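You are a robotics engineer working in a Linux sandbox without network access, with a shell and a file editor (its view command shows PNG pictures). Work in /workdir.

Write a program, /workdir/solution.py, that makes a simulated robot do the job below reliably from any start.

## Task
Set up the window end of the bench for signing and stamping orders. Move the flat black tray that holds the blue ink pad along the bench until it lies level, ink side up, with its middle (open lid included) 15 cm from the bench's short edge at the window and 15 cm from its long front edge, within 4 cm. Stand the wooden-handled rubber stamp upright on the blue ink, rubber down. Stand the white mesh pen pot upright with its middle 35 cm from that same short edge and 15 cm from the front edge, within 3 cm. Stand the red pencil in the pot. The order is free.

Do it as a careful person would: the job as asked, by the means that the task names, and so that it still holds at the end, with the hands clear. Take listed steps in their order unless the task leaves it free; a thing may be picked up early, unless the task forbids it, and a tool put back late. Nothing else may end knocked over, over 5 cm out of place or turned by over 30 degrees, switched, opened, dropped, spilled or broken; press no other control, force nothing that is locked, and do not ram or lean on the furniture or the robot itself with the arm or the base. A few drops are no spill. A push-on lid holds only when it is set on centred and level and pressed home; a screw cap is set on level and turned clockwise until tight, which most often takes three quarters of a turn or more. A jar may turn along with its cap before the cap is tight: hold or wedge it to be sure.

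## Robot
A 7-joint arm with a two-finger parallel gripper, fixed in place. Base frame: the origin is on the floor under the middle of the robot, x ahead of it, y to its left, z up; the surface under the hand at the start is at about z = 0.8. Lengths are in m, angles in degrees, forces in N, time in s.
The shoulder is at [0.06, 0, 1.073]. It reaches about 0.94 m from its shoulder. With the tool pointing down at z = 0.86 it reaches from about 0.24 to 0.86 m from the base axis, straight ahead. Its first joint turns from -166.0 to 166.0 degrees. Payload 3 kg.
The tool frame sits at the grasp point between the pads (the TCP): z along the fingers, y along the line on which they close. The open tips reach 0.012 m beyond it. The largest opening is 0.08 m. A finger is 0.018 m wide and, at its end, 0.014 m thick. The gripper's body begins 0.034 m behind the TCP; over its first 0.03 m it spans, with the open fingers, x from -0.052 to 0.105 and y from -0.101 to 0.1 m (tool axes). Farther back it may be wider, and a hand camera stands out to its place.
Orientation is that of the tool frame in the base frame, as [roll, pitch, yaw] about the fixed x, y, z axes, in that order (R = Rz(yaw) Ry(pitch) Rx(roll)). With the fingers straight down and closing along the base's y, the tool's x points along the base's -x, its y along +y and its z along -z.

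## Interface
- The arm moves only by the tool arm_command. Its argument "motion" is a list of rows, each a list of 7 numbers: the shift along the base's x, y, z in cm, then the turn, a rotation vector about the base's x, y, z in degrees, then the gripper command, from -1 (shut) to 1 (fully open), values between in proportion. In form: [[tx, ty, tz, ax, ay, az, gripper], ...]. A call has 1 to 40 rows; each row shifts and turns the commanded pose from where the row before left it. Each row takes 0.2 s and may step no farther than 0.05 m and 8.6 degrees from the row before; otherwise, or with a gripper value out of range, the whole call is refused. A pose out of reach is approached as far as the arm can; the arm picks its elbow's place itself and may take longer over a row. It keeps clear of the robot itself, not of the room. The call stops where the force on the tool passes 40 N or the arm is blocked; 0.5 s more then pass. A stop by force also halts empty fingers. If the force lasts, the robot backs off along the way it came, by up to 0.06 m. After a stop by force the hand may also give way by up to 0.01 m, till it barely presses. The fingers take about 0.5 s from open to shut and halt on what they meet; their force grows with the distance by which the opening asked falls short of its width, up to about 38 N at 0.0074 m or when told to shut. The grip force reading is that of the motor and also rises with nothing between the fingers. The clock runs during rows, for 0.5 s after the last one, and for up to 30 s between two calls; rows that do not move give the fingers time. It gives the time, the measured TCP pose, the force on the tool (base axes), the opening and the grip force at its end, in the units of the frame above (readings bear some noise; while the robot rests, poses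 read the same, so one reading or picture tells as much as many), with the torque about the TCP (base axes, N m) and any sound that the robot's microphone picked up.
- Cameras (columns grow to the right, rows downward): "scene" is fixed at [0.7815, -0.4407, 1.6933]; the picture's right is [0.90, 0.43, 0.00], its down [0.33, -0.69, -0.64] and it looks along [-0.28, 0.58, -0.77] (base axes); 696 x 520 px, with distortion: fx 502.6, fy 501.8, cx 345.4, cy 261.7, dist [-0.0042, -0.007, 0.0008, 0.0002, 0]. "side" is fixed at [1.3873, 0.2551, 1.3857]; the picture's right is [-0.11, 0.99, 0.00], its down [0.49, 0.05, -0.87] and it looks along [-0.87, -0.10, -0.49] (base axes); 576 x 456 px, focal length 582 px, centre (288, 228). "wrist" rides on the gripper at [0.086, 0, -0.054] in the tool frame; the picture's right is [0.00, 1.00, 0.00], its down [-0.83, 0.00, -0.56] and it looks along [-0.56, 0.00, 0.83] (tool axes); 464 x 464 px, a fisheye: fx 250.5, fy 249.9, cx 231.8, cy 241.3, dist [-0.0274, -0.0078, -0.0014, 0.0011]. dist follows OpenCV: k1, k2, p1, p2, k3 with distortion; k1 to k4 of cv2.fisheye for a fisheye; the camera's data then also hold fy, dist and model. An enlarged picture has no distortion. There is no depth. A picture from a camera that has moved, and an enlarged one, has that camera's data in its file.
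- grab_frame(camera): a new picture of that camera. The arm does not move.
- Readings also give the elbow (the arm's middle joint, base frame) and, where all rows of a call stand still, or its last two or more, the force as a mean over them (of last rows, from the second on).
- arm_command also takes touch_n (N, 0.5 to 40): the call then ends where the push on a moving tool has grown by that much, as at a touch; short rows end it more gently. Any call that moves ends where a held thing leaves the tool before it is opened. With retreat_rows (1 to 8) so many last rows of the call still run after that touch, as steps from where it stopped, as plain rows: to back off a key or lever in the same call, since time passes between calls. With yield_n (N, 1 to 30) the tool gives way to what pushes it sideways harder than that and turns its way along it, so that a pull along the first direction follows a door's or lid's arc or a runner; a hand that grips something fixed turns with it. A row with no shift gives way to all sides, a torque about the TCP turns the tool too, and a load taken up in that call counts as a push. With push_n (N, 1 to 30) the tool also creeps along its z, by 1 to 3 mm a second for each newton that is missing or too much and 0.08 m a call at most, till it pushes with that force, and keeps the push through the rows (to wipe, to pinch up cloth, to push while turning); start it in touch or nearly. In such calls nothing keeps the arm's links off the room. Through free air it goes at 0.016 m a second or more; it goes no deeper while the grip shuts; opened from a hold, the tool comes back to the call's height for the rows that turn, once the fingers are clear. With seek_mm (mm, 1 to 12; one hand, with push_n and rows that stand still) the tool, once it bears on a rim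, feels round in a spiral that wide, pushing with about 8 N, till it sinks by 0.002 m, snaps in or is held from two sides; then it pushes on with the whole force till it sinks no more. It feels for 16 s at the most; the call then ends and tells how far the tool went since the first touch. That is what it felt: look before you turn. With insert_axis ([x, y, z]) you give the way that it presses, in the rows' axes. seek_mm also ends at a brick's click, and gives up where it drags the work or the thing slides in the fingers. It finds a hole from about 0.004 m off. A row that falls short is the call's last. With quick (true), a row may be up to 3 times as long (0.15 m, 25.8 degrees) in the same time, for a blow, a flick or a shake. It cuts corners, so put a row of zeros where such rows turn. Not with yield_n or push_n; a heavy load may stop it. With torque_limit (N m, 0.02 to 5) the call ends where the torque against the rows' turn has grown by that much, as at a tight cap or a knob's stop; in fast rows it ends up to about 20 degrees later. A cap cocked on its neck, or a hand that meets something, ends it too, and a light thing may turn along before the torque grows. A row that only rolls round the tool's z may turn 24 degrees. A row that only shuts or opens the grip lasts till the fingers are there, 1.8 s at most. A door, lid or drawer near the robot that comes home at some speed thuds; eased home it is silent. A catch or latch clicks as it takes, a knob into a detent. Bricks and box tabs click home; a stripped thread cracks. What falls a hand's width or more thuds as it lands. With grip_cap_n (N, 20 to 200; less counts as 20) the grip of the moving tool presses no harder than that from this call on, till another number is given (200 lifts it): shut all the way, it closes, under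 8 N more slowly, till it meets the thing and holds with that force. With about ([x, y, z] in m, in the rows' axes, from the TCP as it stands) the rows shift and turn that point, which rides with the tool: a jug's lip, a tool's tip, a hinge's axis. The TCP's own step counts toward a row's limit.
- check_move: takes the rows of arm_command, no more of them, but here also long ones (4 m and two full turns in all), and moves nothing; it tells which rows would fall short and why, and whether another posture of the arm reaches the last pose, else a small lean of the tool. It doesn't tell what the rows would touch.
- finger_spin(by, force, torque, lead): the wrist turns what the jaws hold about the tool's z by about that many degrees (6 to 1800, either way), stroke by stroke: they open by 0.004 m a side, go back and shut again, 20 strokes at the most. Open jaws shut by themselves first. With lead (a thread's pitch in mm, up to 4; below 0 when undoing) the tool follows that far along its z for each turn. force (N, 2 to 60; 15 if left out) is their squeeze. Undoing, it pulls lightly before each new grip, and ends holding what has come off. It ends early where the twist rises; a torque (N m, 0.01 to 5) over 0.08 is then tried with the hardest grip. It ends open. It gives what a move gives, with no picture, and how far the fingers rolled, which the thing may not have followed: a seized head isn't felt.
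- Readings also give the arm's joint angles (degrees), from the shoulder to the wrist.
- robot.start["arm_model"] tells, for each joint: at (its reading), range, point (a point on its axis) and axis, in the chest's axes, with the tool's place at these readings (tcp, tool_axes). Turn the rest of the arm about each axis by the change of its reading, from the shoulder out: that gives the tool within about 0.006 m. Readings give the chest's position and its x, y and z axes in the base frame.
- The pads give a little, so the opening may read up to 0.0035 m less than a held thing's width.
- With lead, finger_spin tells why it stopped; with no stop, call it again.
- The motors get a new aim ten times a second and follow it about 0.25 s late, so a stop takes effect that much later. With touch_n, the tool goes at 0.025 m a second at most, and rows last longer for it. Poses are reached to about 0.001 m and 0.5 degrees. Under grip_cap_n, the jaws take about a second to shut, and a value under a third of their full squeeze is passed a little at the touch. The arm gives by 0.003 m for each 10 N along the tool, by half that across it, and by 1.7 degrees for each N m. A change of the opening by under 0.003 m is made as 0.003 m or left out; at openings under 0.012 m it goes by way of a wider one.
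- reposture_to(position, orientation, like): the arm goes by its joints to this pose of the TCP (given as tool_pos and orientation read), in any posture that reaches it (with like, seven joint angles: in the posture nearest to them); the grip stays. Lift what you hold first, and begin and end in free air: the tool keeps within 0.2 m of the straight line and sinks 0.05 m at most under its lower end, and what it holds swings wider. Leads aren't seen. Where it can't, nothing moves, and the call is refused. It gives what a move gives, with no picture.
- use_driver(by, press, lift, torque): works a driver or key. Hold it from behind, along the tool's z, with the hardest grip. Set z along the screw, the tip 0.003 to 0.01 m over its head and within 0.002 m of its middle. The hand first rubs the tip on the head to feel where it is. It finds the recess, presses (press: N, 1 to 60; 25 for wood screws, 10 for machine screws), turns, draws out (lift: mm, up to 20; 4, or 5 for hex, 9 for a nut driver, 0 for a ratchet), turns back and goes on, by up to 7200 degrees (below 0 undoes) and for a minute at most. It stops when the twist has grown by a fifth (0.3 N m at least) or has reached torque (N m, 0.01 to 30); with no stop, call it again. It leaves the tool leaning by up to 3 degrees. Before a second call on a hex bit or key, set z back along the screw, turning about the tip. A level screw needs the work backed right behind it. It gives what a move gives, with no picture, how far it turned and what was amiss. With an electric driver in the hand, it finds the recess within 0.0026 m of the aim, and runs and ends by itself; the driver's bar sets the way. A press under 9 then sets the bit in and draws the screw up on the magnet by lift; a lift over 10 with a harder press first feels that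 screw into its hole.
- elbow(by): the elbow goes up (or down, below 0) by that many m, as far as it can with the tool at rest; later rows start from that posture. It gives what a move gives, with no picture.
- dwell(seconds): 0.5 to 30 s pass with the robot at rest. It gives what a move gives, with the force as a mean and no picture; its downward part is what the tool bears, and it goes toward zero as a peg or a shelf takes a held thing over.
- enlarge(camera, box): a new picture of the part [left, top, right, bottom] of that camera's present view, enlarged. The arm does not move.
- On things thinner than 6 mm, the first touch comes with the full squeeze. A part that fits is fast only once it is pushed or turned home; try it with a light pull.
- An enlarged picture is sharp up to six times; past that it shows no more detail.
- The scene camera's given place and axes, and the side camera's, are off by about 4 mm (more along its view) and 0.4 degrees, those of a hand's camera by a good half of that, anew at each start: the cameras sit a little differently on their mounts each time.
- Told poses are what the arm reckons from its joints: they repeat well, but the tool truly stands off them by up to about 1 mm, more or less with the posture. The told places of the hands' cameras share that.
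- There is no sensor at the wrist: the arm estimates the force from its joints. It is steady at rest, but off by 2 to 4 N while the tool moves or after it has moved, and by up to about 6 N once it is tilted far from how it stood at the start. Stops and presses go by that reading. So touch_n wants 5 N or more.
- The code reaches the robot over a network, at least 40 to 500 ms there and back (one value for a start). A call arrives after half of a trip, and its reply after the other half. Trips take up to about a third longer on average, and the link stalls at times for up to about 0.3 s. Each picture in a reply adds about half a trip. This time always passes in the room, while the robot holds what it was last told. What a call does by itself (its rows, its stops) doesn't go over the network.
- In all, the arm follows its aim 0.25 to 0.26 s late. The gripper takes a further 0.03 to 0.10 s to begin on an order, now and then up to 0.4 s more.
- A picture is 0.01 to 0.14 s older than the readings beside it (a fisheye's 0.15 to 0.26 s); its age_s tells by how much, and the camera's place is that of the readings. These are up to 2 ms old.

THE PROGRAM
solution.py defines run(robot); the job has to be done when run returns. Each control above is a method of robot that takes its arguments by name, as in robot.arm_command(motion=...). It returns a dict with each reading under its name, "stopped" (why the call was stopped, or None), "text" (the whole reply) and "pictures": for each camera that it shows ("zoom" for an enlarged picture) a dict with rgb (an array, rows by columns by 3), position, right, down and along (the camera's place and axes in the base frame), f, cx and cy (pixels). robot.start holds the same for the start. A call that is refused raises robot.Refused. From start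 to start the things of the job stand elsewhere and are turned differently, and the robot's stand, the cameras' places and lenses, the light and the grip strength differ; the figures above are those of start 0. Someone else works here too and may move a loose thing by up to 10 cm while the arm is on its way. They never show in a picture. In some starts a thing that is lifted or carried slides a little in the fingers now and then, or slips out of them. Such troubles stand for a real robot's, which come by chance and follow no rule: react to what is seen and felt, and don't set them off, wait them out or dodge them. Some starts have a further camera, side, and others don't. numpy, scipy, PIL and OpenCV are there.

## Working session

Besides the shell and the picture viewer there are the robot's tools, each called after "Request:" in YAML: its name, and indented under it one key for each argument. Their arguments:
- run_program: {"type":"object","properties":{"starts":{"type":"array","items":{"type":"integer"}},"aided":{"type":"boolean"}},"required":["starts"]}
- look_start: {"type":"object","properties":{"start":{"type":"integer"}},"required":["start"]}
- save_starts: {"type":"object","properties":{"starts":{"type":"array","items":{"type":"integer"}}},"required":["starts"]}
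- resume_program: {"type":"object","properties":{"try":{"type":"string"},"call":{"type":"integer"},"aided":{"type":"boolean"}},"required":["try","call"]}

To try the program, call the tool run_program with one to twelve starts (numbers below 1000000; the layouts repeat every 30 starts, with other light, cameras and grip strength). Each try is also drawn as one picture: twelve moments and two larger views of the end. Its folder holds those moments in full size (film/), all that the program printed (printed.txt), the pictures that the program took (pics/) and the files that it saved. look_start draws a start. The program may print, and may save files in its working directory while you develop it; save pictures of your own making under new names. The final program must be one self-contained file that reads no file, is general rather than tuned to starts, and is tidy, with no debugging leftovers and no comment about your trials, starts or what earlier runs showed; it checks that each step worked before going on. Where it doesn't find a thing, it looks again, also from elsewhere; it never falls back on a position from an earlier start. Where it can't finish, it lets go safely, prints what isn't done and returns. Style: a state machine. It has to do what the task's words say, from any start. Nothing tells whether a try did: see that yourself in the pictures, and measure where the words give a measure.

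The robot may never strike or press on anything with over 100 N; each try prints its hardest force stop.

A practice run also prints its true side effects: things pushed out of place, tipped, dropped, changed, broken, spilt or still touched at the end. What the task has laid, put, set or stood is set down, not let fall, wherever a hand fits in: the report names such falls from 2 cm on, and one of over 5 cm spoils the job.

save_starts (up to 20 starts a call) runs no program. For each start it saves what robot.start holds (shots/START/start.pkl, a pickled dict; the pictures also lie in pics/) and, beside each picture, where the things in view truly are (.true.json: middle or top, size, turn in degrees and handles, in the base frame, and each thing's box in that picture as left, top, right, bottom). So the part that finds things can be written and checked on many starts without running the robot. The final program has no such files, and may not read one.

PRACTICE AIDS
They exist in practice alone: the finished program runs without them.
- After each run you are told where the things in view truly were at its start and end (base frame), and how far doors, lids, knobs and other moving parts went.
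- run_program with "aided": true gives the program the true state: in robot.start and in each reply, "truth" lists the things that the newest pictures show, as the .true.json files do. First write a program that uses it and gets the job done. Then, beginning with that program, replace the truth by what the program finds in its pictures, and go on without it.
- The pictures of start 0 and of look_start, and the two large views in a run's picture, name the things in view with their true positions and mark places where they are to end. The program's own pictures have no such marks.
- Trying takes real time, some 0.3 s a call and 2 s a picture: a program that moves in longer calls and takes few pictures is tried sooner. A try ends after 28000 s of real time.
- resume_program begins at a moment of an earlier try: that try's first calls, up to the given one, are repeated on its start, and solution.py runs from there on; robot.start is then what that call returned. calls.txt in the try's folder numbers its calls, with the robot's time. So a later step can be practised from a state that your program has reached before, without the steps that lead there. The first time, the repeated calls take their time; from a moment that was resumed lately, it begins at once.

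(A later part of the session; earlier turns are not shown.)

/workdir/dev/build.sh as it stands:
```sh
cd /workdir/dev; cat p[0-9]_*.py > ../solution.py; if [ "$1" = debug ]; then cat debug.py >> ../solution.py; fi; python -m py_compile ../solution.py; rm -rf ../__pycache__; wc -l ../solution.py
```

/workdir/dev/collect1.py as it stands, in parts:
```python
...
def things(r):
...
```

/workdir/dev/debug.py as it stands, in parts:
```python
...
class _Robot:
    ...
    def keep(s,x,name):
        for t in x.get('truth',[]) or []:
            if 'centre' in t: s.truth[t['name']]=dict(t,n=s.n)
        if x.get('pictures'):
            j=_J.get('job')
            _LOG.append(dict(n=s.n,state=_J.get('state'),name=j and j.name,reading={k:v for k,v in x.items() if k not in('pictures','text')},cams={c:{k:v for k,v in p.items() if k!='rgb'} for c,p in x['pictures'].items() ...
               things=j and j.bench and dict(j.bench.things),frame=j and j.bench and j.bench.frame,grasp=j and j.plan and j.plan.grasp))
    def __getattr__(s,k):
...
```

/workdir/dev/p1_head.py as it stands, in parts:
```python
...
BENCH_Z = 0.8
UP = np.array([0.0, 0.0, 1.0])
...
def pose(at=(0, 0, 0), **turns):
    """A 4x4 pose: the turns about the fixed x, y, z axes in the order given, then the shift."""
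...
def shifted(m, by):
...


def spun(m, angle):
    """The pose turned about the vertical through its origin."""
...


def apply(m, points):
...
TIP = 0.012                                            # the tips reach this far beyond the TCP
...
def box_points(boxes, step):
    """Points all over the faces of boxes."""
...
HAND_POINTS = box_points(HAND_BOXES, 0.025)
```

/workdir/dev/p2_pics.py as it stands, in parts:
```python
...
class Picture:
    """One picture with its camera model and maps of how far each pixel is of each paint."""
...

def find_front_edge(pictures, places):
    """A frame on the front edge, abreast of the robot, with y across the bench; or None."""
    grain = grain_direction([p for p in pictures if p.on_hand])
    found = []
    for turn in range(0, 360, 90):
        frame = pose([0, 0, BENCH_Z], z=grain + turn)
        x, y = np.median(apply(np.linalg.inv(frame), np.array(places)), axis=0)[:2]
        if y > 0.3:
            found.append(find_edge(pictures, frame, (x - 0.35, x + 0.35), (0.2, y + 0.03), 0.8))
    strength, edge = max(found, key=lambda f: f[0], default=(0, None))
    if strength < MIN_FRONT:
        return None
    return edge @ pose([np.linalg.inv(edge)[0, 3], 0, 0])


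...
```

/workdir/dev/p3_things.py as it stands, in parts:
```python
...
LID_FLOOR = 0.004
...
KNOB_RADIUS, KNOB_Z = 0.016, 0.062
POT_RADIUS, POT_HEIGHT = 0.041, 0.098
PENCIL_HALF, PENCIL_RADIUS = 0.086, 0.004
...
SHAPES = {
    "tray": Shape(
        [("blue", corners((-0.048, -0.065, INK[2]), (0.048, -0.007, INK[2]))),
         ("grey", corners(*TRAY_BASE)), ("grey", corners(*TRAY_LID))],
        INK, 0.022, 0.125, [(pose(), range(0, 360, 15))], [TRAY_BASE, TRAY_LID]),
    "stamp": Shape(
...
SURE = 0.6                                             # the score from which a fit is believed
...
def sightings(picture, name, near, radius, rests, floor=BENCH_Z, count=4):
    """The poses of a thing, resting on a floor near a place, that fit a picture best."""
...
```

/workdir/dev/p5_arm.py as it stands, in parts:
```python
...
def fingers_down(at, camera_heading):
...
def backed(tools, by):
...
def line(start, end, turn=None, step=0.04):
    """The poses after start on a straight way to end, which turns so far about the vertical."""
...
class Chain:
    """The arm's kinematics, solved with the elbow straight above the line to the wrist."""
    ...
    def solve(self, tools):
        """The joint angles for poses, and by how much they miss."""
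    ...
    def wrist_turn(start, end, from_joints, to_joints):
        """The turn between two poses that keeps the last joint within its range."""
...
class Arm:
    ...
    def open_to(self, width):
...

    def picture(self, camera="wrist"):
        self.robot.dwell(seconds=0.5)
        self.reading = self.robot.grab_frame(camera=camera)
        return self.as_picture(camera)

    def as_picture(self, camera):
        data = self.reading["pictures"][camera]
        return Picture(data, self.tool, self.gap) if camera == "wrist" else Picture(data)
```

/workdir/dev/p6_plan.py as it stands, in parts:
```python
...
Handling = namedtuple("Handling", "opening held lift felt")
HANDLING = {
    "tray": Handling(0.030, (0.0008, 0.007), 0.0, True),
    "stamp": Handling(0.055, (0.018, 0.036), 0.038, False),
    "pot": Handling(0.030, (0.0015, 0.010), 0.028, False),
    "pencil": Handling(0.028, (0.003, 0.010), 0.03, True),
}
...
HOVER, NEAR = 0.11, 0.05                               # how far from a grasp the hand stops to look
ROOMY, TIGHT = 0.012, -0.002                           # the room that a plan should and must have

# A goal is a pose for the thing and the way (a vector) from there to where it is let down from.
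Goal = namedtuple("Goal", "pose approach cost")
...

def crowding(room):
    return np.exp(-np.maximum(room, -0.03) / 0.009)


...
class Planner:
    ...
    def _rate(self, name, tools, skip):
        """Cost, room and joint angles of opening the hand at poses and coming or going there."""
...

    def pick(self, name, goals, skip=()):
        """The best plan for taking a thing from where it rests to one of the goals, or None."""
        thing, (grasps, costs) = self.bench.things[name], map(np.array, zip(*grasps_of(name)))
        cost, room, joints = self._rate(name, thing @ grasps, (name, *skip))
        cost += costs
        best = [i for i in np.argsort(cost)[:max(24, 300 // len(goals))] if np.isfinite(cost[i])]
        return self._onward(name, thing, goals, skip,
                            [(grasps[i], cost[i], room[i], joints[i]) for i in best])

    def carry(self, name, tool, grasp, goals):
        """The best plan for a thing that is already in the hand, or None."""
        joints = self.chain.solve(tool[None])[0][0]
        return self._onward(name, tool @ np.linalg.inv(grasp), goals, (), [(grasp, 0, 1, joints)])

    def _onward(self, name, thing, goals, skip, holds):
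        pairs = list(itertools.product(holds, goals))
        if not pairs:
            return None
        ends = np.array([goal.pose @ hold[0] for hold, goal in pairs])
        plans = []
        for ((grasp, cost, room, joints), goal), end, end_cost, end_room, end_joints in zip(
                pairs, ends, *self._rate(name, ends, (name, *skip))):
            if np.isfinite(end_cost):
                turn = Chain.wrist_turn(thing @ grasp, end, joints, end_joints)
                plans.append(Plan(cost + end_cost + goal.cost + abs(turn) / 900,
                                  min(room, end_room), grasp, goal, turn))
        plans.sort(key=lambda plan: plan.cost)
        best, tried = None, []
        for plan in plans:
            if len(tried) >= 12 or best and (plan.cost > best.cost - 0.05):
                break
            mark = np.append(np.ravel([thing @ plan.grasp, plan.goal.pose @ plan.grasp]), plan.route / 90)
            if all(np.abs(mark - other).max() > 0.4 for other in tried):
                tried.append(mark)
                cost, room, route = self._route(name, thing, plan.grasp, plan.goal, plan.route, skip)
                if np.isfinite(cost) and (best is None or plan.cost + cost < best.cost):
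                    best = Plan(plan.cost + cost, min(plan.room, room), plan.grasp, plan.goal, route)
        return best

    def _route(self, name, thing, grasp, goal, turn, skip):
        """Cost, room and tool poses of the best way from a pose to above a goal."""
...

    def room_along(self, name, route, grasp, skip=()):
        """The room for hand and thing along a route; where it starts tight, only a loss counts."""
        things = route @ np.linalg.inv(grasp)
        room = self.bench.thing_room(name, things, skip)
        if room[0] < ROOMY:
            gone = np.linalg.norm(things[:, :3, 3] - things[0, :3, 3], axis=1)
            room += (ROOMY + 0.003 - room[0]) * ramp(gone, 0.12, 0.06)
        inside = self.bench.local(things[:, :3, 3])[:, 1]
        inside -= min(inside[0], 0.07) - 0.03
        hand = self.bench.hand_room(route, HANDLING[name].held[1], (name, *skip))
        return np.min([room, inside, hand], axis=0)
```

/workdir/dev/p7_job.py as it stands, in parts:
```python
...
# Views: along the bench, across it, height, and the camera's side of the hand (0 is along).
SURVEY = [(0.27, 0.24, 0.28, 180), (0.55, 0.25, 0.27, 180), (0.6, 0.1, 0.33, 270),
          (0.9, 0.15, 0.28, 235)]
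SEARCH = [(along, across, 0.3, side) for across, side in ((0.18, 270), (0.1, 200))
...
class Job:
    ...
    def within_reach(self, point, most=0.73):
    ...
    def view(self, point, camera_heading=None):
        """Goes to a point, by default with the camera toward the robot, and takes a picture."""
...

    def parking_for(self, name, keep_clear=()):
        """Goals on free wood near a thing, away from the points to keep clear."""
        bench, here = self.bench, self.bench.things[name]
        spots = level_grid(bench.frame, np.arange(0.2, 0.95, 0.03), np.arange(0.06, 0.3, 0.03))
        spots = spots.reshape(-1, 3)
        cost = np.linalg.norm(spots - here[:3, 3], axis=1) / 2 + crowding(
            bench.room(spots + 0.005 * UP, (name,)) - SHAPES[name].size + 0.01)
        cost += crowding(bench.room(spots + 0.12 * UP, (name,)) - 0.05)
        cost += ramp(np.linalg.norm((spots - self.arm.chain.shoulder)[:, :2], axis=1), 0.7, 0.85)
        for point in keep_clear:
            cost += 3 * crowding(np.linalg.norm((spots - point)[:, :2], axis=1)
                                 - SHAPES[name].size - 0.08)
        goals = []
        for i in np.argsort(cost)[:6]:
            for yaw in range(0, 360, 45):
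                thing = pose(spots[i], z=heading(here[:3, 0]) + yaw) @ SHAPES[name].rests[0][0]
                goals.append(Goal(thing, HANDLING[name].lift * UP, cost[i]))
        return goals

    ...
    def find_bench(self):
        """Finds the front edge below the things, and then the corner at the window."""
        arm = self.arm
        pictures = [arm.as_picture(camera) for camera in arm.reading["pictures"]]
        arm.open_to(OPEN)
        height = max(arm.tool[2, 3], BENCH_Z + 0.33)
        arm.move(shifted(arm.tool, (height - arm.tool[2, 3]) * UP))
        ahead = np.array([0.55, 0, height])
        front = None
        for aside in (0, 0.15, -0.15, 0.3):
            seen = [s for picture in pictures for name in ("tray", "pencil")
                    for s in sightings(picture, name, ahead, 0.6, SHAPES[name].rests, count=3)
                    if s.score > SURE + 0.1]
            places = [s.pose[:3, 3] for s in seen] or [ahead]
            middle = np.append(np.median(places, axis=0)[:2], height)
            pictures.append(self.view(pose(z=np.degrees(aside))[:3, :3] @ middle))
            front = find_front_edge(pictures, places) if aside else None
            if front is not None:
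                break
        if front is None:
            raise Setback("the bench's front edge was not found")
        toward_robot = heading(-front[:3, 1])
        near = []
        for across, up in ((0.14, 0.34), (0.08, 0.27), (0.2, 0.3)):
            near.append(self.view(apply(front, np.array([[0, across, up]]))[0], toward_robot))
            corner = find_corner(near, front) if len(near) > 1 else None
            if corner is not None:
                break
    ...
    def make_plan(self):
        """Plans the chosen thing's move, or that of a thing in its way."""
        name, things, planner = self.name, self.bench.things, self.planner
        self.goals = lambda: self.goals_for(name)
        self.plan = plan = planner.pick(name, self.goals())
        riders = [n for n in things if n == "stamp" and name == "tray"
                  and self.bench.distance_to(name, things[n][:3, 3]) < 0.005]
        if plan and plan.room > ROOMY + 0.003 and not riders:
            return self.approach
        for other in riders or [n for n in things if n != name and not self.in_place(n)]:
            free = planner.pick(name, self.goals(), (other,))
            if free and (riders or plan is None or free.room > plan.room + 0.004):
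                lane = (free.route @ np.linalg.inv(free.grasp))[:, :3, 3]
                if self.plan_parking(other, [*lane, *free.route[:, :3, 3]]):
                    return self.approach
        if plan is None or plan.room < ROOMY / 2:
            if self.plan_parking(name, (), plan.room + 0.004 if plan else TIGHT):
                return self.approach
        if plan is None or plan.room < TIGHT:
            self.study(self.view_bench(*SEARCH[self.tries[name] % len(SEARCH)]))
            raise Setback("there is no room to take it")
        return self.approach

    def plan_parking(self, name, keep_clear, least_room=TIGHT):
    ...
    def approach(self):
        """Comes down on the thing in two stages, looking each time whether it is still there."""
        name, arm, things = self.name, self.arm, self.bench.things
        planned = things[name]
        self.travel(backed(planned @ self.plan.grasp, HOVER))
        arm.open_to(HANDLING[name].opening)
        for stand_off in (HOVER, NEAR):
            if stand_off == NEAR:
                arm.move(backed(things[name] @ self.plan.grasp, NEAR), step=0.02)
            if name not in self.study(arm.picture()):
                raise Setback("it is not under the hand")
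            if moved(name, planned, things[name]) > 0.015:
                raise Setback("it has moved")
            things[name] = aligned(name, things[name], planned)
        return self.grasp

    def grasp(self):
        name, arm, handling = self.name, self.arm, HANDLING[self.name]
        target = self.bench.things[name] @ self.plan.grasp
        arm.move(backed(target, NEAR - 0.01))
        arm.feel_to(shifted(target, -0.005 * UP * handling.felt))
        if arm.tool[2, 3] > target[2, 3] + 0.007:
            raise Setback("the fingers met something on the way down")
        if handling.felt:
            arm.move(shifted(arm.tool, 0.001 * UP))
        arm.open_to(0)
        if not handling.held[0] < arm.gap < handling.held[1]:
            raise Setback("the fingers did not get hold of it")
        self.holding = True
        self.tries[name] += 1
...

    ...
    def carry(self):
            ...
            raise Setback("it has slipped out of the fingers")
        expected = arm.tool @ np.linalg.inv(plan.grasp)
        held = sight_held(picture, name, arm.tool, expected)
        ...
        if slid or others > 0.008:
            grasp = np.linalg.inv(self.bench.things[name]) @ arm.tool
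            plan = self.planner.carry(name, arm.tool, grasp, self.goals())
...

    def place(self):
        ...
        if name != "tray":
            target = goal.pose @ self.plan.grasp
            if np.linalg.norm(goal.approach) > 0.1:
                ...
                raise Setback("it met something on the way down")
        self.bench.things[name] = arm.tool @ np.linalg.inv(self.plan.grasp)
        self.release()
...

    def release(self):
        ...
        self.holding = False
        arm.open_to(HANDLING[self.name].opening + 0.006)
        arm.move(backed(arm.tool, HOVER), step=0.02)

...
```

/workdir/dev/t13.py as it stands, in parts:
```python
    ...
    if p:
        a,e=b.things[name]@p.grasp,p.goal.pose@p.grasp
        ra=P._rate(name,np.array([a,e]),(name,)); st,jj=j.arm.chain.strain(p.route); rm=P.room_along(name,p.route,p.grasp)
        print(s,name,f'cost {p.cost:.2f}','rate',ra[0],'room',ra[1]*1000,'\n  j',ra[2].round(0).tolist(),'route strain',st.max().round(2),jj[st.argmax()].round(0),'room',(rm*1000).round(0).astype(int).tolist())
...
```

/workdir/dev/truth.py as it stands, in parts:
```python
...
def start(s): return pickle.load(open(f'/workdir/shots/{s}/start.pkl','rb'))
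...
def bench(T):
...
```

View /workdir/dev/m1.png

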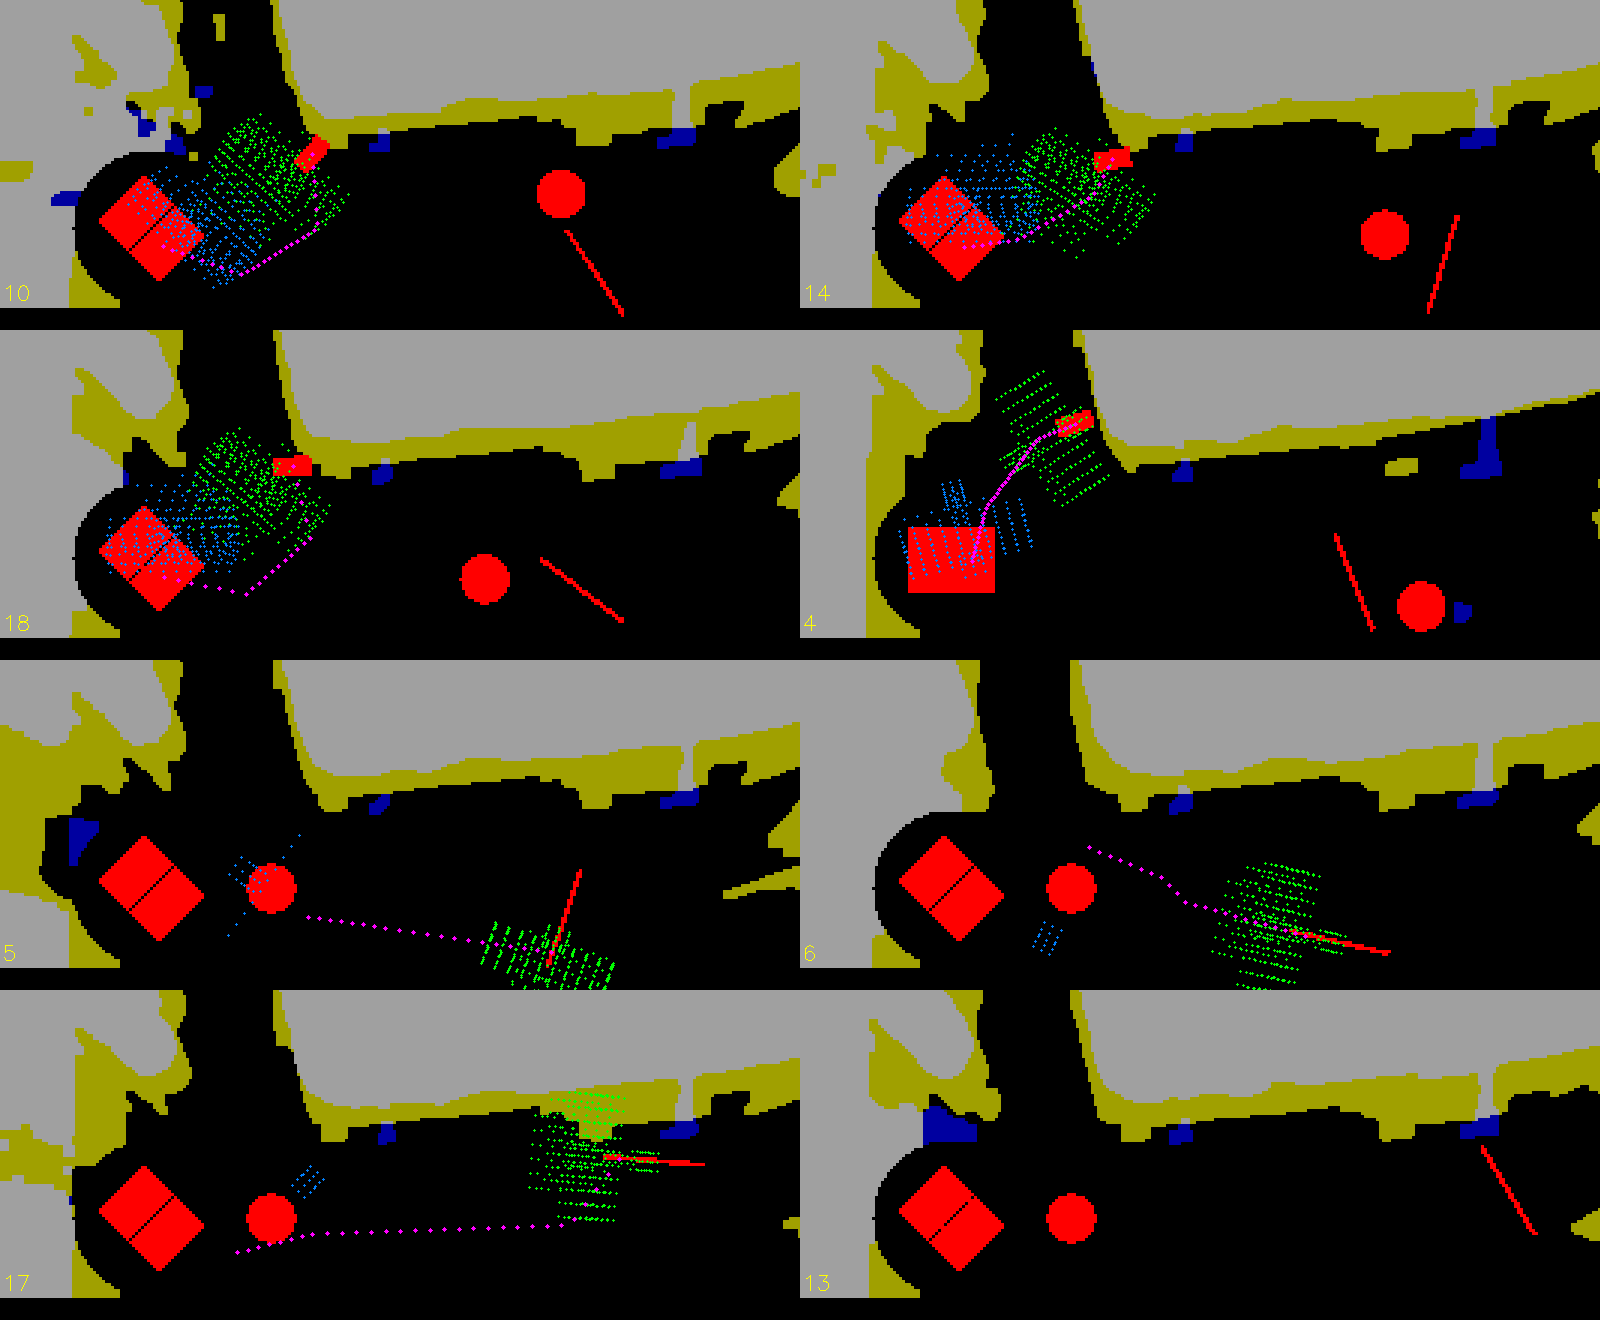

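```bash
cd /workdir/dev; python - <<'E'
s=open('p6_plan.py').read()
old=s[s.index("# A goal is a pose"):s.index("def crowding")]
new='''# A grasp is the tool's pose in the thing's frame as the fingers come down, and once they are shut.
Grasp = namedtuple("Grasp", "pick hold cost")
# A goal is a pose for the thing and the way (a vector) from there to where it is let down from.
Goal = namedtuple("Goal", "pose approach cost")
Plan = namedtuple("Plan", "cost room grasp goal route")


def tray_grasps():
    """Pinches of the open lid's wall, best with the ink in the camera's view."""
    walls = [((x, y), 90) for x in (-0.054, 0.054) for y in (0.02, 0.036, 0.052)]
    walls += [((x, 0.071), 0) for x in (-0.03, 0, 0.03)]
    for (at, yaw), flip in itertools.product(walls, (0, 180)):
        tool = fingers_down((*at, LID_FLOOR + TIP + 0.001), yaw + flip)
        yield Grasp(tool, tool, 0.15 * (yaw == 0) + 0.1 * (flip == 0) + abs(at[1] - 0.036))


def stamp_grasps():
    """Holds on the knob, deep enough to outlast a small slide."""
    for yaw, pitch, roll in itertools.product(range(0, 360, 15), range(-45, 46, 15), (-20, 0, 20)):
        tool = backed(pose((0, 0, KNOB_Z), x=180 + roll, y=pitch, z=yaw), -0.006)
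        yield Grasp(tool, tool, 0.05 * abs(np.sin(np.radians(yaw * 2))) + (roll / 60) ** 2)


def pot_grasps():
    """Pinches of the rim."""
    for yaw, side, pitch in itertools.product(range(0, 360, 15), (1, -1), (-15, 0, 15)):
        tool = pose(z=yaw) @ pose((0, side * (POT_RADIUS - 0.002), POT_HEIGHT - 0.014),
                                  x=180, y=pitch)
        yield Grasp(tool, tool, 0.0)


def pencil_grasps():
    """Holds near one end, leaning toward the other.

    Where room or reach is short the hand comes down off-centre or askew, and the closing fingers
    draw the pencil in.
    """
    for end, back, lean in itertools.product((0, 180), (0.055, 0.042), (0, 12, 22, 32)):
        angle = np.radians(lean)
        z = TIP * np.cos(angle) + 0.009 * np.sin(angle) - PENCIL_RADIUS + 0.0005
        spot = pose(z=end) @ pose((-back, 0, 0))
        for flip, (skew, aside) in itertools.product((0, 180), [(0, 0)] + [
                (k * skew, k * aside) for k in (1, -1)
                for skew, aside in ((0, 0.011), (0, 0.021), (22, 0), (45, 0))]):
            hand = pose((0, 0, z), x=180, y=-lean) @ pose(z=flip)
            cost = (8 * abs(back - 0.055) + abs(lean - 22) / 300 + flip / 450
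                    + abs(skew) / 90 + 16 * abs(aside))
            yield Grasp(spot @ pose((0, aside, 0), z=skew) @ hand, spot @ hand, cost)


GRASPS = {"tray": list(tray_grasps()), "stamp": list(stamp_grasps()),
          "pot": list(pot_grasps()), "pencil": list(pencil_grasps())}


'''
s=s.replace(old,new)
old=s[s.index("    def pick(self"):s.index("    def room_along")]
new='''    def pick(self, name, goals, skip=()):
        """The best plan for taking a thing from where it rests to one of the goals, or None."""
        grasps = GRASPS[name]
        tools = self.bench.things[name] @ np.array([grasp.pick for grasp in grasps])
        cost, room, joints = self._rate(name, tools, (name, *skip))
        cost += [grasp.cost for grasp in grasps]
        best = [i for i in np.argsort(cost)[:max(16, 300 // len(goals))] if np.isfinite(cost[i])]
        return self._onward(name, goals, skip,
                            [(tools[i], grasps[i], cost[i], room[i], joints[i]) for i in best])

    def carry(self, name, tool, grasp, goals):
        """The best plan for a thing that is already in the hand, or None."""
        joints = self.chain.solve(tool[None])[0][0]
        return self._onward(name, goals, (), [(tool, grasp, 0, 1, joints)])

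    def _onward(self, name, goals, skip, starts):
        """Pairs starts with goals, and looks for routes for the best pairs that differ enough."""
        pairs = list(itertools.product(starts, goals))
        if not pairs:
            return None
        ends = np.array([goal.pose @ start[1].hold for start, goal in pairs])
        options = []
        for ((tool, grasp, cost, room, joints), goal), end, end_cost, end_room, end_joints in zip(
                pairs, ends, *self._rate(name, ends, (name, *skip))):
            if np.isfinite(end_cost):
                turn = Chain.wrist_turn(tool, end, joints, end_joints)
                cost += end_cost + goal.cost + abs(turn) / 900
                options.append((Plan(cost, min(room, end_room), grasp, goal, None), tool, end, turn))
        best, tried = None, []
        for plan, tool, end, turn in sorted(options, key=lambda option: option[0].cost):
            if len(tried) >= 12 or best and plan.cost > best.cost - 0.05:
                break
            mark = np.append([tool, end], turn / 90)
            if all(np.abs(mark - other).max() > 0.4 for other in tried):
                tried.append(mark)
                cost, room, route = self._route(name, tool, plan.grasp.hold,
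                                                shifted(end, plan.goal.approach), turn, skip)
                if plan.cost + cost < (best.cost if best else np.inf):
                    best = plan._replace(cost=plan.cost + cost, room=min(plan.room, room),
                                         route=route)
        return best

    @staticmethod
    def _routes(first, last, turn):
        """Ways from first to last, each with its detour: level at first, then rising to tip."""
        way = (last - first)[:3, 3] * [1, 1, 0]
        length = np.linalg.norm(way) + 1e-6
        along = way / length
        if np.abs(spun(first, turn) - last)[:3, :3].max() < 0.5:
            drafts = [(line(first, last, turn, 0.025), [], 0)]
        else:
            high = shifted(last, -along * min(length, 0.14))
            drafts = []
            for early in (1, 0):
                low = shifted(spun(first, early * turn), along * max(length - 0.24, 0))
                drafts.append((line(first, low, early * turn, 0.025),
                               [line(low, high, (1 - early) * turn, 0.025),
                                line(high, last, step=0.025)], (1 - early) * 0.06))
        bends = [(0, 0.5, 0.5)]
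        if length > 0.15:
            bends += [(far, a, b) for far in (0.035, -0.035, 0.07, -0.07, 0.11, -0.11)
                      for a, b in ((0.2, 0.2), (0.5, 0.5), (0.8, 0.8), (0.2, 0.7))]
        for (far, a, b), (level, rest, cost) in itertools.product(bends, drafts):
            if len(level) > 4 or not far:
                aside = np.interp(np.linspace(0, 1, len(level) + 1)[1:], (0, a, b, 1), (0, far, far, 0))
                bent = shifted(level, np.outer(aside, np.cross(UP, along)))
                yield np.concatenate([first[None], bent, *rest]), cost + abs(far)

    def _route(self, name, tool, hold, last, turn, skip):
        """Cost, room and tool poses of the best way for a held thing."""
        lowest = apply(tool @ np.linalg.inv(hold), box_points(SHAPES[name].boxes, 1))[:, 2].min()
        rise = 0 if name == "tray" else max(BENCH_Z + HANDLING[name].lift - lowest, 0)
        best = np.inf, -1, None
        for route, detour in self._routes(shifted(tool, rise * UP), last, turn):
            if detour < best[0] - 0.1:
                room = self.room_along(name, route, hold, skip)
                cost = (crowding(room).max() + crowding(room).mean()) / 2 + detour
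                if cost < best[0]:
                    best = cost, room.min(), route
        cost, room, route = best
        strain, joints = self.chain.strain(route)
        smooth = np.abs(np.diff(joints, axis=0)).max() < 45
        return cost + strain.max() / 2 if smooth else np.inf, room, route

'''
s=s.replace(old,new).replace("def room_along(self, name, route, grasp,","def room_along(self, name, route, hold,").replace("things = route @ np.linalg.inv(grasp)","things = route @ np.linalg.inv(hold)")
s=s.replace('Handling(0.028, (0.003','Handling(0.060, (0.003').replace("ROOMY, TIGHT = 0.012","ROOMY, TIGHT = 0.011")
open('p6_plan.py','w').write(s)
s=open('p7_job.py').read()
s=s.replace('''        for point in keep_clear:
            cost += 3 * crowding(np.linalg.norm((spots - point)[:, :2], axis=1)
                                 - SHAPES[name].size - 0.08)
''','''        if keep_clear is not None:
            apart = spatial.cKDTree(keep_clear[:, :2]).query(spots[:, :2])[0]
            cost += 3 * crowding(apart - SHAPES[name].size + 0.015)
''').replace("keep_clear=()","keep_clear=None").replace("self.plan_parking(name, (),","self.plan_parking(name, None,")
s=s.replace('''                lane = (free.route @ np.linalg.inv(free.grasp))[:, :3, 3]
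                if self.plan_parking(other, [*lane, *free.route[:, :3, 3]]):
''','''                lane = np.concatenate([apply(free.route, HAND_POINTS), apply(
                    free.route @ np.linalg.inv(free.grasp.hold),
                    box_points(SHAPES[name].boxes, 0.02))], axis=1)
                if self.plan_parking(other, lane[lane[..., 2] < BENCH_Z + 0.12]):
''').replace("plan.room > ROOMY + 0.003 and","plan.room > ROOMY and")
s=s.replace("backed(planned @ self.plan.grasp,","backed(planned @ self.plan.grasp.pick,").replace("things[name] @ self.plan.grasp,","things[name] @ self.plan.grasp.pick,").replace("target = self.bench.things[name] @ self.plan.grasp\n","target = self.bench.things[name] @ self.plan.grasp.pick\n")
s=s.replace("np.linalg.inv(plan.grasp)","np.linalg.inv(plan.grasp.hold)").replace("np.linalg.inv(self.plan.grasp)","np.linalg.inv(self.plan.grasp.hold)").replace("goal.pose @ self.plan.grasp","goal.pose @ self.plan.grasp.hold")
s=s.replace("grasp = np.linalg.inv(self.bench.things[name]) @ arm.tool","grasp = plan.grasp._replace(hold=np.linalg.inv(self.bench.things[name]) @ arm.tool)")
s=s.replace('''SURVEY = [(0.27, 0.24, 0.28, 180), (0.55, 0.25, 0.27, 180), (0.6, 0.1, 0.33, 270),
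          (0.9, 0.15, 0.28, 235)]''','''SURVEY = [(0.25, 0.24, 0.28, 180), (0.5, 0.29, 0.27, 180), (0.78, 0.28, 0.27, 170),
          (0.9, 0.1, 0.28, 235)]''')
s=s.replace("arm.open_to(HANDLING[self.name].opening + 0.006)","arm.open_to(arm.gap + 0.028)")
open('p7_job.py','w').write(s)
for f in ('debug.py','t12.py','t13.py'):
    s=open(f).read().replace("]@p.grasp","]@p.grasp.pick").replace("pose@p.grasp","pose@p.grasp.hold").replace("j.plan.grasp)","j.plan.grasp.hold)").replace("p.route,p.grasp)","p.route,p.grasp.hold)"); open(f,'w').write(s)
E
sh build.sh debug; export OMP_NUM_THREADS=1; (python t12.py "[0,1,2,3,5,6,9]" > o1 2>&1 & python t12.py "[10,11,13,15,17,18]" >o2 2>&1; wait); cat o1 o2
```

```text
1491 ../solution.py
 0 | sta c0.30 r20 t0/0 2s P[0.83 0.06] | tra c0.22 r24 t0/0 0s | sta c0.20 r22 t0/0 0s | pot c0.01 r48 t0/0 0s | pen c0.78 r21 t12/54 0s
 1 | sta c0.33 r22 t0/0 2s P[0.71 0.24] | tra c0.11 r38 t0/0 0s | sta c0.35 r20 t15/15 0s | pot c0.02 r30 t0/0 0s | pen c0.74 r21 t22/44 0s
 2 | tra c0.36 r12 t0/0 1s | sta c0.13 r22 t0/0 0s | pot c0.02 r35 t0/0 0s | pen c1.12 r14 t22/44 1s
 3 | sta c0.18 r22 t0/0 2s P[0.62 0.21] | tra c0.09 r30 t0/0 0s | sta c0.57 r20 t25/25 0s | pot c0.08 r18 t0/0 0s | pen c1.14 r12 t12/54 1s
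 5 | tra c0.37 r21 t0/0 0s | sta c0.22 r22 t0/0 0s | pot c0.01 r68 t0/0 0s | pen c0.94 r21 t12/54 0s
 6 | sta c0.37 r20 t0/0 2s P[0.62 0.06] | tra c0.13 r38 t0/0 0s | sta c0.16 r22 t0/0 0s | pot c0.00 r53 t0/0 0s | pen c0.60 r21 t22/44 0s
 9 | tra c0.32 r14 t0/0 0s | sta c0.16 r22 t0/0 0s | pot c0.01 r54 t0/0 0s | pen c0.88 r21 t12/54 0s
10 | tra c0.11 r32 t0/0 0s | sta c2.31 r2 t36/36 3s P[0.38 0.21] | sta c0.30 r22 t0/0 0s | pot c0.03 r29 t0/0 0s | pen c0.70 r21 t22/44 0s
11 | tra c0.48 r12 t0/0 2s | sta c0.26 r19 t0/0 0s | pot c0.08 r18 t0/0 0s | pen c0.87 r21 t22/44 0s
13 | sta c0.29 r22 t0/0 2s P[0.86 0.09] | tra c0.13 r30 t0/0 0s | sta c0.17 r22 t0/0 0s | pot c0.01 r47 t0/0 0s | pencil FAIL -10
15 | sta c0.36 r27 t0/0 2s P[0.62 0.24] | tra c0.03 r30 t0/0 0s | sta c0.31 r22 t15/15 0s | pot c0.13 r12 t0/0 0s | pen c0.59 r21 t22/44 0s
17 | sta c0.32 r23 t0/0 2s P[0.32 0.27] | tra c0.07 r24 t0/0 0s | sta c0.31 r18 t0/0 0s | pot c0.00 r57 t0/0 0s | pencil FAIL -23
18 | tra c0.11 r23 t0/0 0s | sta c2.46 r2 t48/48 2s | pot c0.00 r58 t0/0 0s | pen c0.66 r21 t32/34 0s
```

Request:
run_program:
  starts: [0]
  aided: true

```text
start 0: the program crashed; ended at 12 s after 6 calls; force stops 0; side effects: none; picture: runs/008_start0/film.png
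truly, at the start (base frame, m): ink pad middle [0.475, 0.217, 0.808], turned 157.0 degrees; bench left end top [0.29, 0.488, 0.8], turned -45.0 degrees; rubber stamp middle [0.362, 0.327, 0.839], turned 142.0 degrees; ink pad top [0.49, 0.25, 0.814], turned 157.0 degrees; pen pot middle [0.653, 0.19, 0.849], turned -35.0 degrees; pencil middle [0.787, -0.062, 0.804], turned 171.0 degrees; measuring jug middle [0.403, 0.757, 0.872], turned 155.0 degrees
truly, at the end (base frame, m): ink pad middle [0.475, 0.217, 0.808], turned 157.0 degrees; bench left end top [0.29, 0.488, 0.8], turned -45.0 degrees; rubber stamp middle [0.362, 0.327, 0.839], turned 142.0 degrees; ink pad top [0.49, 0.25, 0.814], turned 157.0 degrees; pen pot middle [0.653, 0.19, 0.849], turned -35.0 degrees; pencil middle [0.787, -0.062, 0.804], turned 171.0 degrees
0 find_bench None t=0 j=[71, -9, 0, 122, 0, 66, 71]
     4 reposture_to None [-5.1, 34.8, -0.6, 59.7, 0.4, 85.6, -0.3]
Traceback (most recent call last):
  File "solution.py", line 1488, in run
    try: j.run()
         ~~~~~^^
  File "solution.py", line 1027, in run
    state = state()
  File "solution.py", line 1480, in m
    r=fn(s)
  File "solution.py", line 1182, in find_bench
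    pictures.append(self.view(pose(z=np.degrees(aside))[:3, :3] @ middle))
                    ~~~~~~~~~^^^^^^^^^^^^^^^^^^^^^^^^^^^^^^^^^^^^^^^^^^^^
  File "solution.py", line 1066, in view
    return self.arm.picture()
           ~~~~~~~~~~~~~~~~^^
  File "solution.py", line 791, in picture
    return self.as_picture(camera)
           ~~~~~~~~~~~~~~~^^^^^^^^
  File "solution.py", line 795, in as_picture
    return Picture(data, self.tool, self.gap) if camera == "wrist" else Picture(data)
                         ^^^^^^^^^
  File "solution.py", line 741, in tool
    roll, pitch, yaw = self.reading["orientation"]
                       ~~~~~~~~~~~~^^^^^^^^^^^^^^^
KeyError: 'orientation'

During handling of the above exception, another exception occurred:

Traceback (most recent call last):
  File "solution.py", line 1491, in run
    print('END t',j.arm.reading['t'],'tries',dict(j.tries),'cpu',round(_tm.process_time()))
                  ~~~~~~~~~~~~~^^^^^
KeyError: 't'
```

```bash
cd /workdir/dev; python - <<'E'
s=open('p5_arm.py').read()
old=s[s.index("    def picture(self"):]
new='''    def picture(self, camera="wrist"):
        self.reading = self.robot.dwell(seconds=0.5)
        return self.as_picture(self.robot.grab_frame(camera=camera), camera)

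    def as_picture(self, reply, camera):
        data = reply["pictures"][camera]
        return Picture(data, self.tool, self.gap) if camera == "wrist" else Picture(data)
'''
open('p5_arm.py','w').write(s.replace(old,new))
s=open('p7_job.py').read()
s=s.replace('''[arm.as_picture(camera) for camera in arm.reading["pictures"]]''','''[arm.as_picture(arm.reading, camera) for camera in arm.reading["pictures"]]''')
old=s[s.index("        ahead = np.array("):s.index("        if front is None:")]
new='''        place, front = np.array([0.55, 0, BENCH_Z]), None
        for aside in (0, -15, 15, -30):
            seen = [s for picture in pictures
                    for s in sightings(picture, "tray", place, 0.6, SHAPES["tray"].rests, count=3)]
            best = max(seen, key=lambda s: s.score, default=None)
            if best and best.score > SURE + 0.1:
                place = best.pose[:3, 3]
            above = self.within_reach(np.append(place[:2], height), 0.6)
            pictures.append(self.view(pose(z=aside)[:3, :3] @ above))
            front = find_front_edge(pictures, place) if aside else None
            if front is not None:
                break
'''
open('p7_job.py','w').write(s.replace(old,new))
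s=open('p2_pics.py').read()
s=s.replace("def find_front_edge(pictures, places):","def find_front_edge(pictures, place):").replace("x, y = np.median(apply(np.linalg.inv(frame), np.array(places)), axis=0)[:2]","x, y, _ = apply(np.linalg.inv(frame), place[None])[0]")
open('p2_pics.py','w').write(s)
s=open('debug.py').read()
s=s.replace("reading={k:v for k,v in x.items() if k not in('pictures','text')}","truth=x.get('truth'),tool=j and j.arm.tool,gap=j and j.arm.gap")
open('debug.py','w').write(s)
E
sh build.sh debug; wc -l p?_*.py
```

```text
1490 ../solution.py
  128 p1_head.py
  193 p2_pics.py
  231 p3_things.py
   80 p4_bench.py
  162 p5_arm.py
  195 p6_plan.py
  437 p7_job.py
 1426 total
```

Request:
run_program:
  starts: [0]
  aided: true

```text
start 0: the program ran to its end; ended at 562 s after 350 calls; force stops 0; side effects: stamp tipped; stamp on the floor; picture: runs/009_start0/film.png
truly, at the start (base frame, m): ink pad middle [0.475, 0.217, 0.808], turned 157.0 degrees; bench left end top [0.29, 0.488, 0.8], turned -45.0 degrees; rubber stamp middle [0.362, 0.327, 0.839], turned 142.0 degrees; ink pad top [0.49, 0.25, 0.814], turned 157.0 degrees; pen pot middle [0.653, 0.19, 0.849], turned -35.0 degrees; pencil middle [0.787, -0.062, 0.804], turned 171.0 degrees; measuring jug middle [0.403, 0.757, 0.872], turned 155.0 degrees
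truly, at the end (base frame, m): ink pad middle [0.223, 0.526, 0.808], turned 150.0 degrees; bench left end top [0.29, 0.488, 0.8], turned -45.0 degrees; rubber stamp middle [0.165, -0.386, 0.016], turned 63.0 degrees; ink pad top [0.241, 0.558, 0.814], turned 150.0 degrees; pen pot middle [0.374, 0.377, 0.849], turned -38.0 degrees; pencil middle [0.362, 0.387, 0.875], turned -41.0 degrees; measuring jug middle [0.403, 0.757, 0.872], turned 155.0 degrees; wooden clapper middle [0.552, 0.721, 0.822], turned 48.0 degrees
truly, parts that move: water mist bottle trigger turns from 0 (shut) to 20 (open) degrees: -0 at the start, -0 to -0 on the way, -0 at the end
4, -22] tilt 22
   held 0.76 moved 4 gap 0.0053 fit err [3, -6, -21] tilt 22 nominal err [2, -4, -22] tilt 22
   held 0.74 moved 10 gap 0.0053 fit err [5, -1, -22] tilt 26 nominal err [1, 1, -23] tilt 26
   held 0.72 moved 9 gap 0.0053 fit err [-10, 12, -22] tilt 61 nominal err [-9, 9, -15] tilt 61
   held 0.75 moved 6 gap 0.0053 fit err [-10, 12, -19] tilt 61 nominal err [-9, 10, -15] tilt 61
273 place pencil t=425 j=[16, -7, 29, 130, 51, 70, -120]
   feel left 0.6 z 1.0105 f [2.2, 1.2, -0.8]
   feel left 1.3 z 0.9432 f [0.6, -0.6, -0.5]
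277 review pencil t=440 j=[9, 2, 22, 127, 42, 74, -130]
   pot at [0.363, 0.152, 0.0] tilt 0 err [1, 2, 0] tilt 0
   pencil at [0.347, 0.151, 0.074] tilt 53 err [1, 2, -1] tilt 70
280 check pencil t=443 j=[9, 2, 22, 127, 42, 73, -130]
     282 reposture_to None [56.6, -4.2, 3.9, 125.1, 0.5, 59.4, 15.4]
287 inspect pot t=458 j=[50, -7, 7, 129, 1, 59, 92]
   pencil at [0.35, 0.148, 0.075] tilt 53 err [1, -1, 0] tilt 70
290 check pot t=464 j=[50, -6, 0, 134, 0, 52, 0]
296 inspect pot t=474 j=[54, -7, 3, 129, 1, 58, 92]
   pencil at [0.322, 0.186, 0.004] tilt 0 err [8, 46, -71] tilt 70
299 inspect pencil t=480 j=[53, -6, -3, 134, 0, 52, 0]
   pencil at [0.35, 0.148, 0.076] tilt 54 err [1, -2, 1] tilt 70
302 check pencil t=483 j=[55, 1, -1, 126, 0, 54, 0]
   pencil at [0.355, 0.144, 0.079] tilt 58 err [1, -8, 4] tilt 70
308 inspect pot t=493 j=[51, -7, 6, 129, 1, 58, 92]
   pencil at [0.35, 0.148, 0.074] tilt 53 err [1, -1, -1] tilt 70
311 check pot t=498 j=[56, -6, -6, 134, -1, 52, 1]
317 inspect pot t=508 j=[53, -7, 4, 129, 1, 58, 92]
   pencil at [0.322, 0.186, 0.004] tilt 0 err [8, 45, -71] tilt 70
320 inspect pencil t=514 j=[53, -6, -3, 134, 0, 52, 0]
   pencil at [0.35, 0.148, 0.076] tilt 54 err [1, -1, 1] tilt 70
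323 check pencil t=518 j=[54, 0, 0, 126, 0, 54, 0]
329 inspect pot t=527 j=[50, -7, 7, 128, 1, 59, 92]
   pencil at [0.35, 0.148, 0.075] tilt 53 err [1, -1, 0] tilt 70
332 check pot t=533 j=[50, -6, 0, 134, 0, 53, 0]
338 inspect pot t=542 j=[47, -7, 10, 129, 2, 59, 92]
   pencil at [0.322, 0.186, 0.004] tilt 0 err [8, 45, -71] tilt 70
341 inspect pencil t=548 j=[52, -6, -3, 134, 0, 52, 0]
   pencil at [0.35, 0.148, 0.076] tilt 54 err [1, -2, 1] tilt 70
344 check pencil t=552 j=[54, 1, 0, 126, 0, 54, 0]
350 finish None t=561 j=[50, -7, 7, 128, 1, 59, 92]
Not done: the stamp is not standing on the ink; the pencil is not standing in the pot.
END t 561.3 tries {'stamp': 10, 'tray': 2, 'pot': 1, 'pencil': 9} cpu 41
```

```bash
cd /workdir; head -95 runs/009_start0/printed.txt | cut -c1-170
```

```text
0 find_bench None t=0 j=[71, -9, 0, 122, 0, 66, 71]
     4 reposture_to None [24.9, -14.9, 0.4, 126.2, 0.2, 68.8, -0.2]
   edge 0.170 n5
   edge 0.054 n2
   edge 0.010 n2
     17 reposture_to None [65.6, -6.1, 2.9, 121.3, 0.0, 64.6, 23.5]
   edge 0.093 n3
   edge 0.197 n3
   tray at [0.549, 0.105, 0.0] tilt 0 err [-1, -2, 0] tilt 0
   stamp at [0.392, 0.104, 0.0] tilt 0 err [0, -2, 0] tilt 0
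   pot at [0.697, 0.215, 0.0] tilt 0 err [3, -2, 0] tilt 0
   pencil at [0.972, 0.133, 0.004] tilt 0 err [5, -3, 0] tilt 0
19 survey None t=28 j=[66, -6, 3, 121, 0, 65, 24]
31 inspect tray t=48 j=[9, 20, -14, 91, 6, 69, -16]
34 make_plan tray t=53 j=[26, -10, 2, 138, 0, 52, 0]
   plan stamp cost 0.30 room 20 to [0.83, 0.06, 0.0] tilt 0/0 n 19 cpu 2.2
34 approach stamp t=53 j=[26, -10, 2, 138, 0, 52, 0]
42 grasp stamp t=67 j=[47, 0, 0, 147, 0, 34, -94]
   feel left 0.7 z 0.8555 f [-1.1, -1.0, 2.8]
   held 0.63 moved 21 gap 0.0311 fit err [-7, 6, -13] tilt 1 nominal err [1, -1, 0] tilt 1
   held 0.67 moved 9 gap 0.0311 fit err [-11, 9, -17] tilt 5 nominal err [-8, 7, -12] tilt 5
carry (stamp): it has slipped out of the fingers
54 recover stamp t=87 j=[24, 15, -21, 123, 19, 54, -151]
57 review stamp t=91 j=[24, 13, -21, 120, 17, 60, -149]
67 inspect tray t=108 j=[26, -3, -17, 129, -1, 55, -68]
70 make_plan tray t=112 j=[36, -10, -8, 138, -2, 52, 1]
   plan tray cost 0.22 room 25 to [0.15, 0.15, 0.0] tilt 0/0 n 18 cpu 0.1
70 approach tray t=112 j=[36, -10, -8, 138, -2, 52, 1]
   tray at [0.455, 0.08, 0.0] tilt 0 err [2, 0, 0] tilt 0
approach (tray): it has moved
78 recover tray t=124 j=[33, 9, -14, 143, 4, 28, -53]
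80 inspect tray t=128 j=[33, -3, -15, 142, -1, 41, -49]
84 make_plan tray t=132 j=[40, -18, -1, 146, -1, 52, 0]
   plan tray cost 0.15 room 38 to [0.15, 0.15, 0.0] tilt 0/0 n 14 cpu 0.1
84 approach tray t=132 j=[40, -18, -1, 146, -1, 52, 0]
92 grasp tray t=143 j=[39, 2, -10, 153, 1, 26, -38]
   feel left 4.8 z 0.8167 f [0.6, -0.2, 3.0]
   held 0.32 moved 3 gap 0.0021 fit err [2, 1, 1] tilt 0 nominal err [0, 2, 1] tilt 0
   held 0.27 moved 3 gap 0.0021 fit err [2, 1, 0] tilt 0 nominal err [1, 2, 0] tilt 0
   held 0.33 moved 4 gap 0.0021 fit err [2, 0, 1] tilt 0 nominal err [0, 2, 1] tilt 0
105 place tray t=163 j=[66, 20, 1, 136, 0, 24, 8]
107 review tray t=166 j=[66, 5, 2, 136, 0, 39, 8]
   tray at [0.154, 0.148, 0.0] tilt 0 err [2, -2, 0] tilt 0
110 search stamp t=169 j=[65, 5, 2, 136, 0, 39, 8]
     124 reposture_to None [11.4, 12.0, 0.1, 98.6, 0.5, 69.7, -33.7]
     131 reposture_to None [66.4, -14.9, -1.5, 130.6, -0.4, 64.3, 90.3]
     138 reposture_to None [42.9, 0.3, -35.8, 114.0, 0.1, 65.8, 32.2]
     141 reposture_to None [42.9, 0.3, -35.8, 114.0, 0.1, 65.8, 32.2]
     143 reposture_to None [-10.0, 35.4, -0.9, 63.1, 0.4, 81.4, 14.3]
search (stamp): not found
145 recover stamp t=223 j=[-10, 35, -1, 63, 0, 81, 14]
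146 search stamp t=225 j=[-10, 35, -1, 63, 0, 81, 14]
     148 reposture_to None [46.9, -1.9, 14.8, 116.2, 0.6, 66.0, 16.3]
search (stamp): not found
176 recover stamp t=273 j=[-2, 36, -14, 63, 8, 82, 10]
177 inspect pot t=275 j=[-2, 36, -14, 63, 8, 82, 10]
180 make_plan pot t=279 j=[20, 15, -3, 106, 1, 58, 0]
   plan pot cost 0.01 room 47 to [0.35, 0.15, 0.0] tilt 0/0 n 16 cpu 0.2
180 approach pot t=279 j=[20, 15, -3, 106, 1, 58, 0]
188 grasp pot t=290 j=[18, 18, 3, 116, -1, 46, -39]
   feel left 1.2 z 0.8843 f [0.0, -1.8, 1.2]
   held 0.54 moved 1 gap 0.0049 fit err [2, -2, 0] tilt 0 nominal err [1, -1, 1] tilt 0
   held 0.55 moved 1 gap 0.0049 fit err [2, -1, 0] tilt 1 nominal err [2, 0, 1] tilt 1
   held 0.53 moved 1 gap 0.0049 fit err [2, -1, 0] tilt 0 nominal err [2, -1, 1] tilt 0
200 place pot t=308 j=[38, 5, 18, 139, -3, 36, -1]
   feel left 12.4 z 0.8844 f [0.4, 0.0, 2.8]
203 review pot t=316 j=[37, -5, 19, 136, 2, 48, -5]
   pot at [0.351, 0.151, 0.0] tilt 0 err [3, 0, 0] tilt 0
206 inspect pencil t=318 j=[37, -5, 19, 136, 2, 48, -5]
210 make_plan pencil t=325 j=[2, 37, -10, 74, 6, 70, -3]
   plan pencil cost 0.82 room 21 to [0.34, 0.14, 0.08] tilt 12/54 n 33 cpu 0.2
210 approach pencil t=325 j=[2, 37, -10, 74, 6, 70, -3]
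218 grasp pencil t=340 j=[-15, 33, 11, 109, -15, 28, -165]
   feel left 5.5 z 0.8143 f [-1.6, 0.7, 3.1]
   held 0.74 moved 30 gap 0.0053 fit err [12, 0, -14] tilt 23 nominal err [2, 0, 2] tilt 23
   held 0.78 moved 12 gap 0.0053 fit err [20, 1, -19] tilt 21 nominal err [13, 1, -13] tilt 21
   held 0.80 moved 15 gap 0.0053 fit err [25, 3, -20] tilt 21 nominal err [12, 3, -13] tilt 21
     232 arm_command stopped in row 5: the held thing left the tool; the commanded pose is now the measured one [6.0, -1.1, 24.5, 149.8, -5.2, 26.6, -144.5]
carry (pencil): stopped in row 5: the held thing left the tool; the commanded pose is now the measured one
232 recover pencil t=363 j=[6, -1, 24, 150, -5, 27, -144]
235 review pencil t=367 j=[8, -9, 24, 149, 1, 34, -149]
   pencil at [0.58, 0.137, 0.004] tilt 0 err [3, 3, 0] tilt 18
238 inspect pencil t=370 j=[8, -9, 24, 149, 1, 34, -149]
     241 reposture_to None [22.4, -3.7, 2.7, 131.0, 0.3, 52.7, -0.2]
243 make_plan pencil t=381 j=[22, -4, 3, 131, 0, 53, 0]
   plan pencil cost 0.99 room 21 to [0.34, 0.14, 0.08] tilt 12/54 n 40 cpu 0.1
243 approach pencil t=381 j=[22, -4, 3, 131, 0, 53, 0]
251 grasp pencil t=391 j=[22, 24, 0, 116, 6, 51, 17]
   feel left 5.0 z 0.8141 f [1.8, 0.4, 2.4]
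   held 0.75 moved 39 gap 0.0053 fit err [-5, -1, -22] tilt 22 nominal err [1, 0, 1] tilt 22
   held 0.70 moved 9 gap 0.0053 fit err [-7, -9, -23] tilt 22 nominal err [-3, -4, -22] tilt 22
   held 0.76 moved 4 gap 0.0053 fit err [3, -6, -21] tilt 22 nominal err [2, -4, -22] tilt 22
   held 0.74 moved 10 gap 0.0053 fit err [5, -1, -22] tilt 26 nominal err [1, 1, -23] tilt 26
   held 0.72 moved 9 gap 0.0053 fit err [-10, 12, -22] tilt 61 nominal err [-9, 9, -15] tilt 61
   held 0.75 moved 6 gap 0.0053 fit err [-10, 12, -19] tilt 61 nominal err [-9, 10, -15] tilt 61
```

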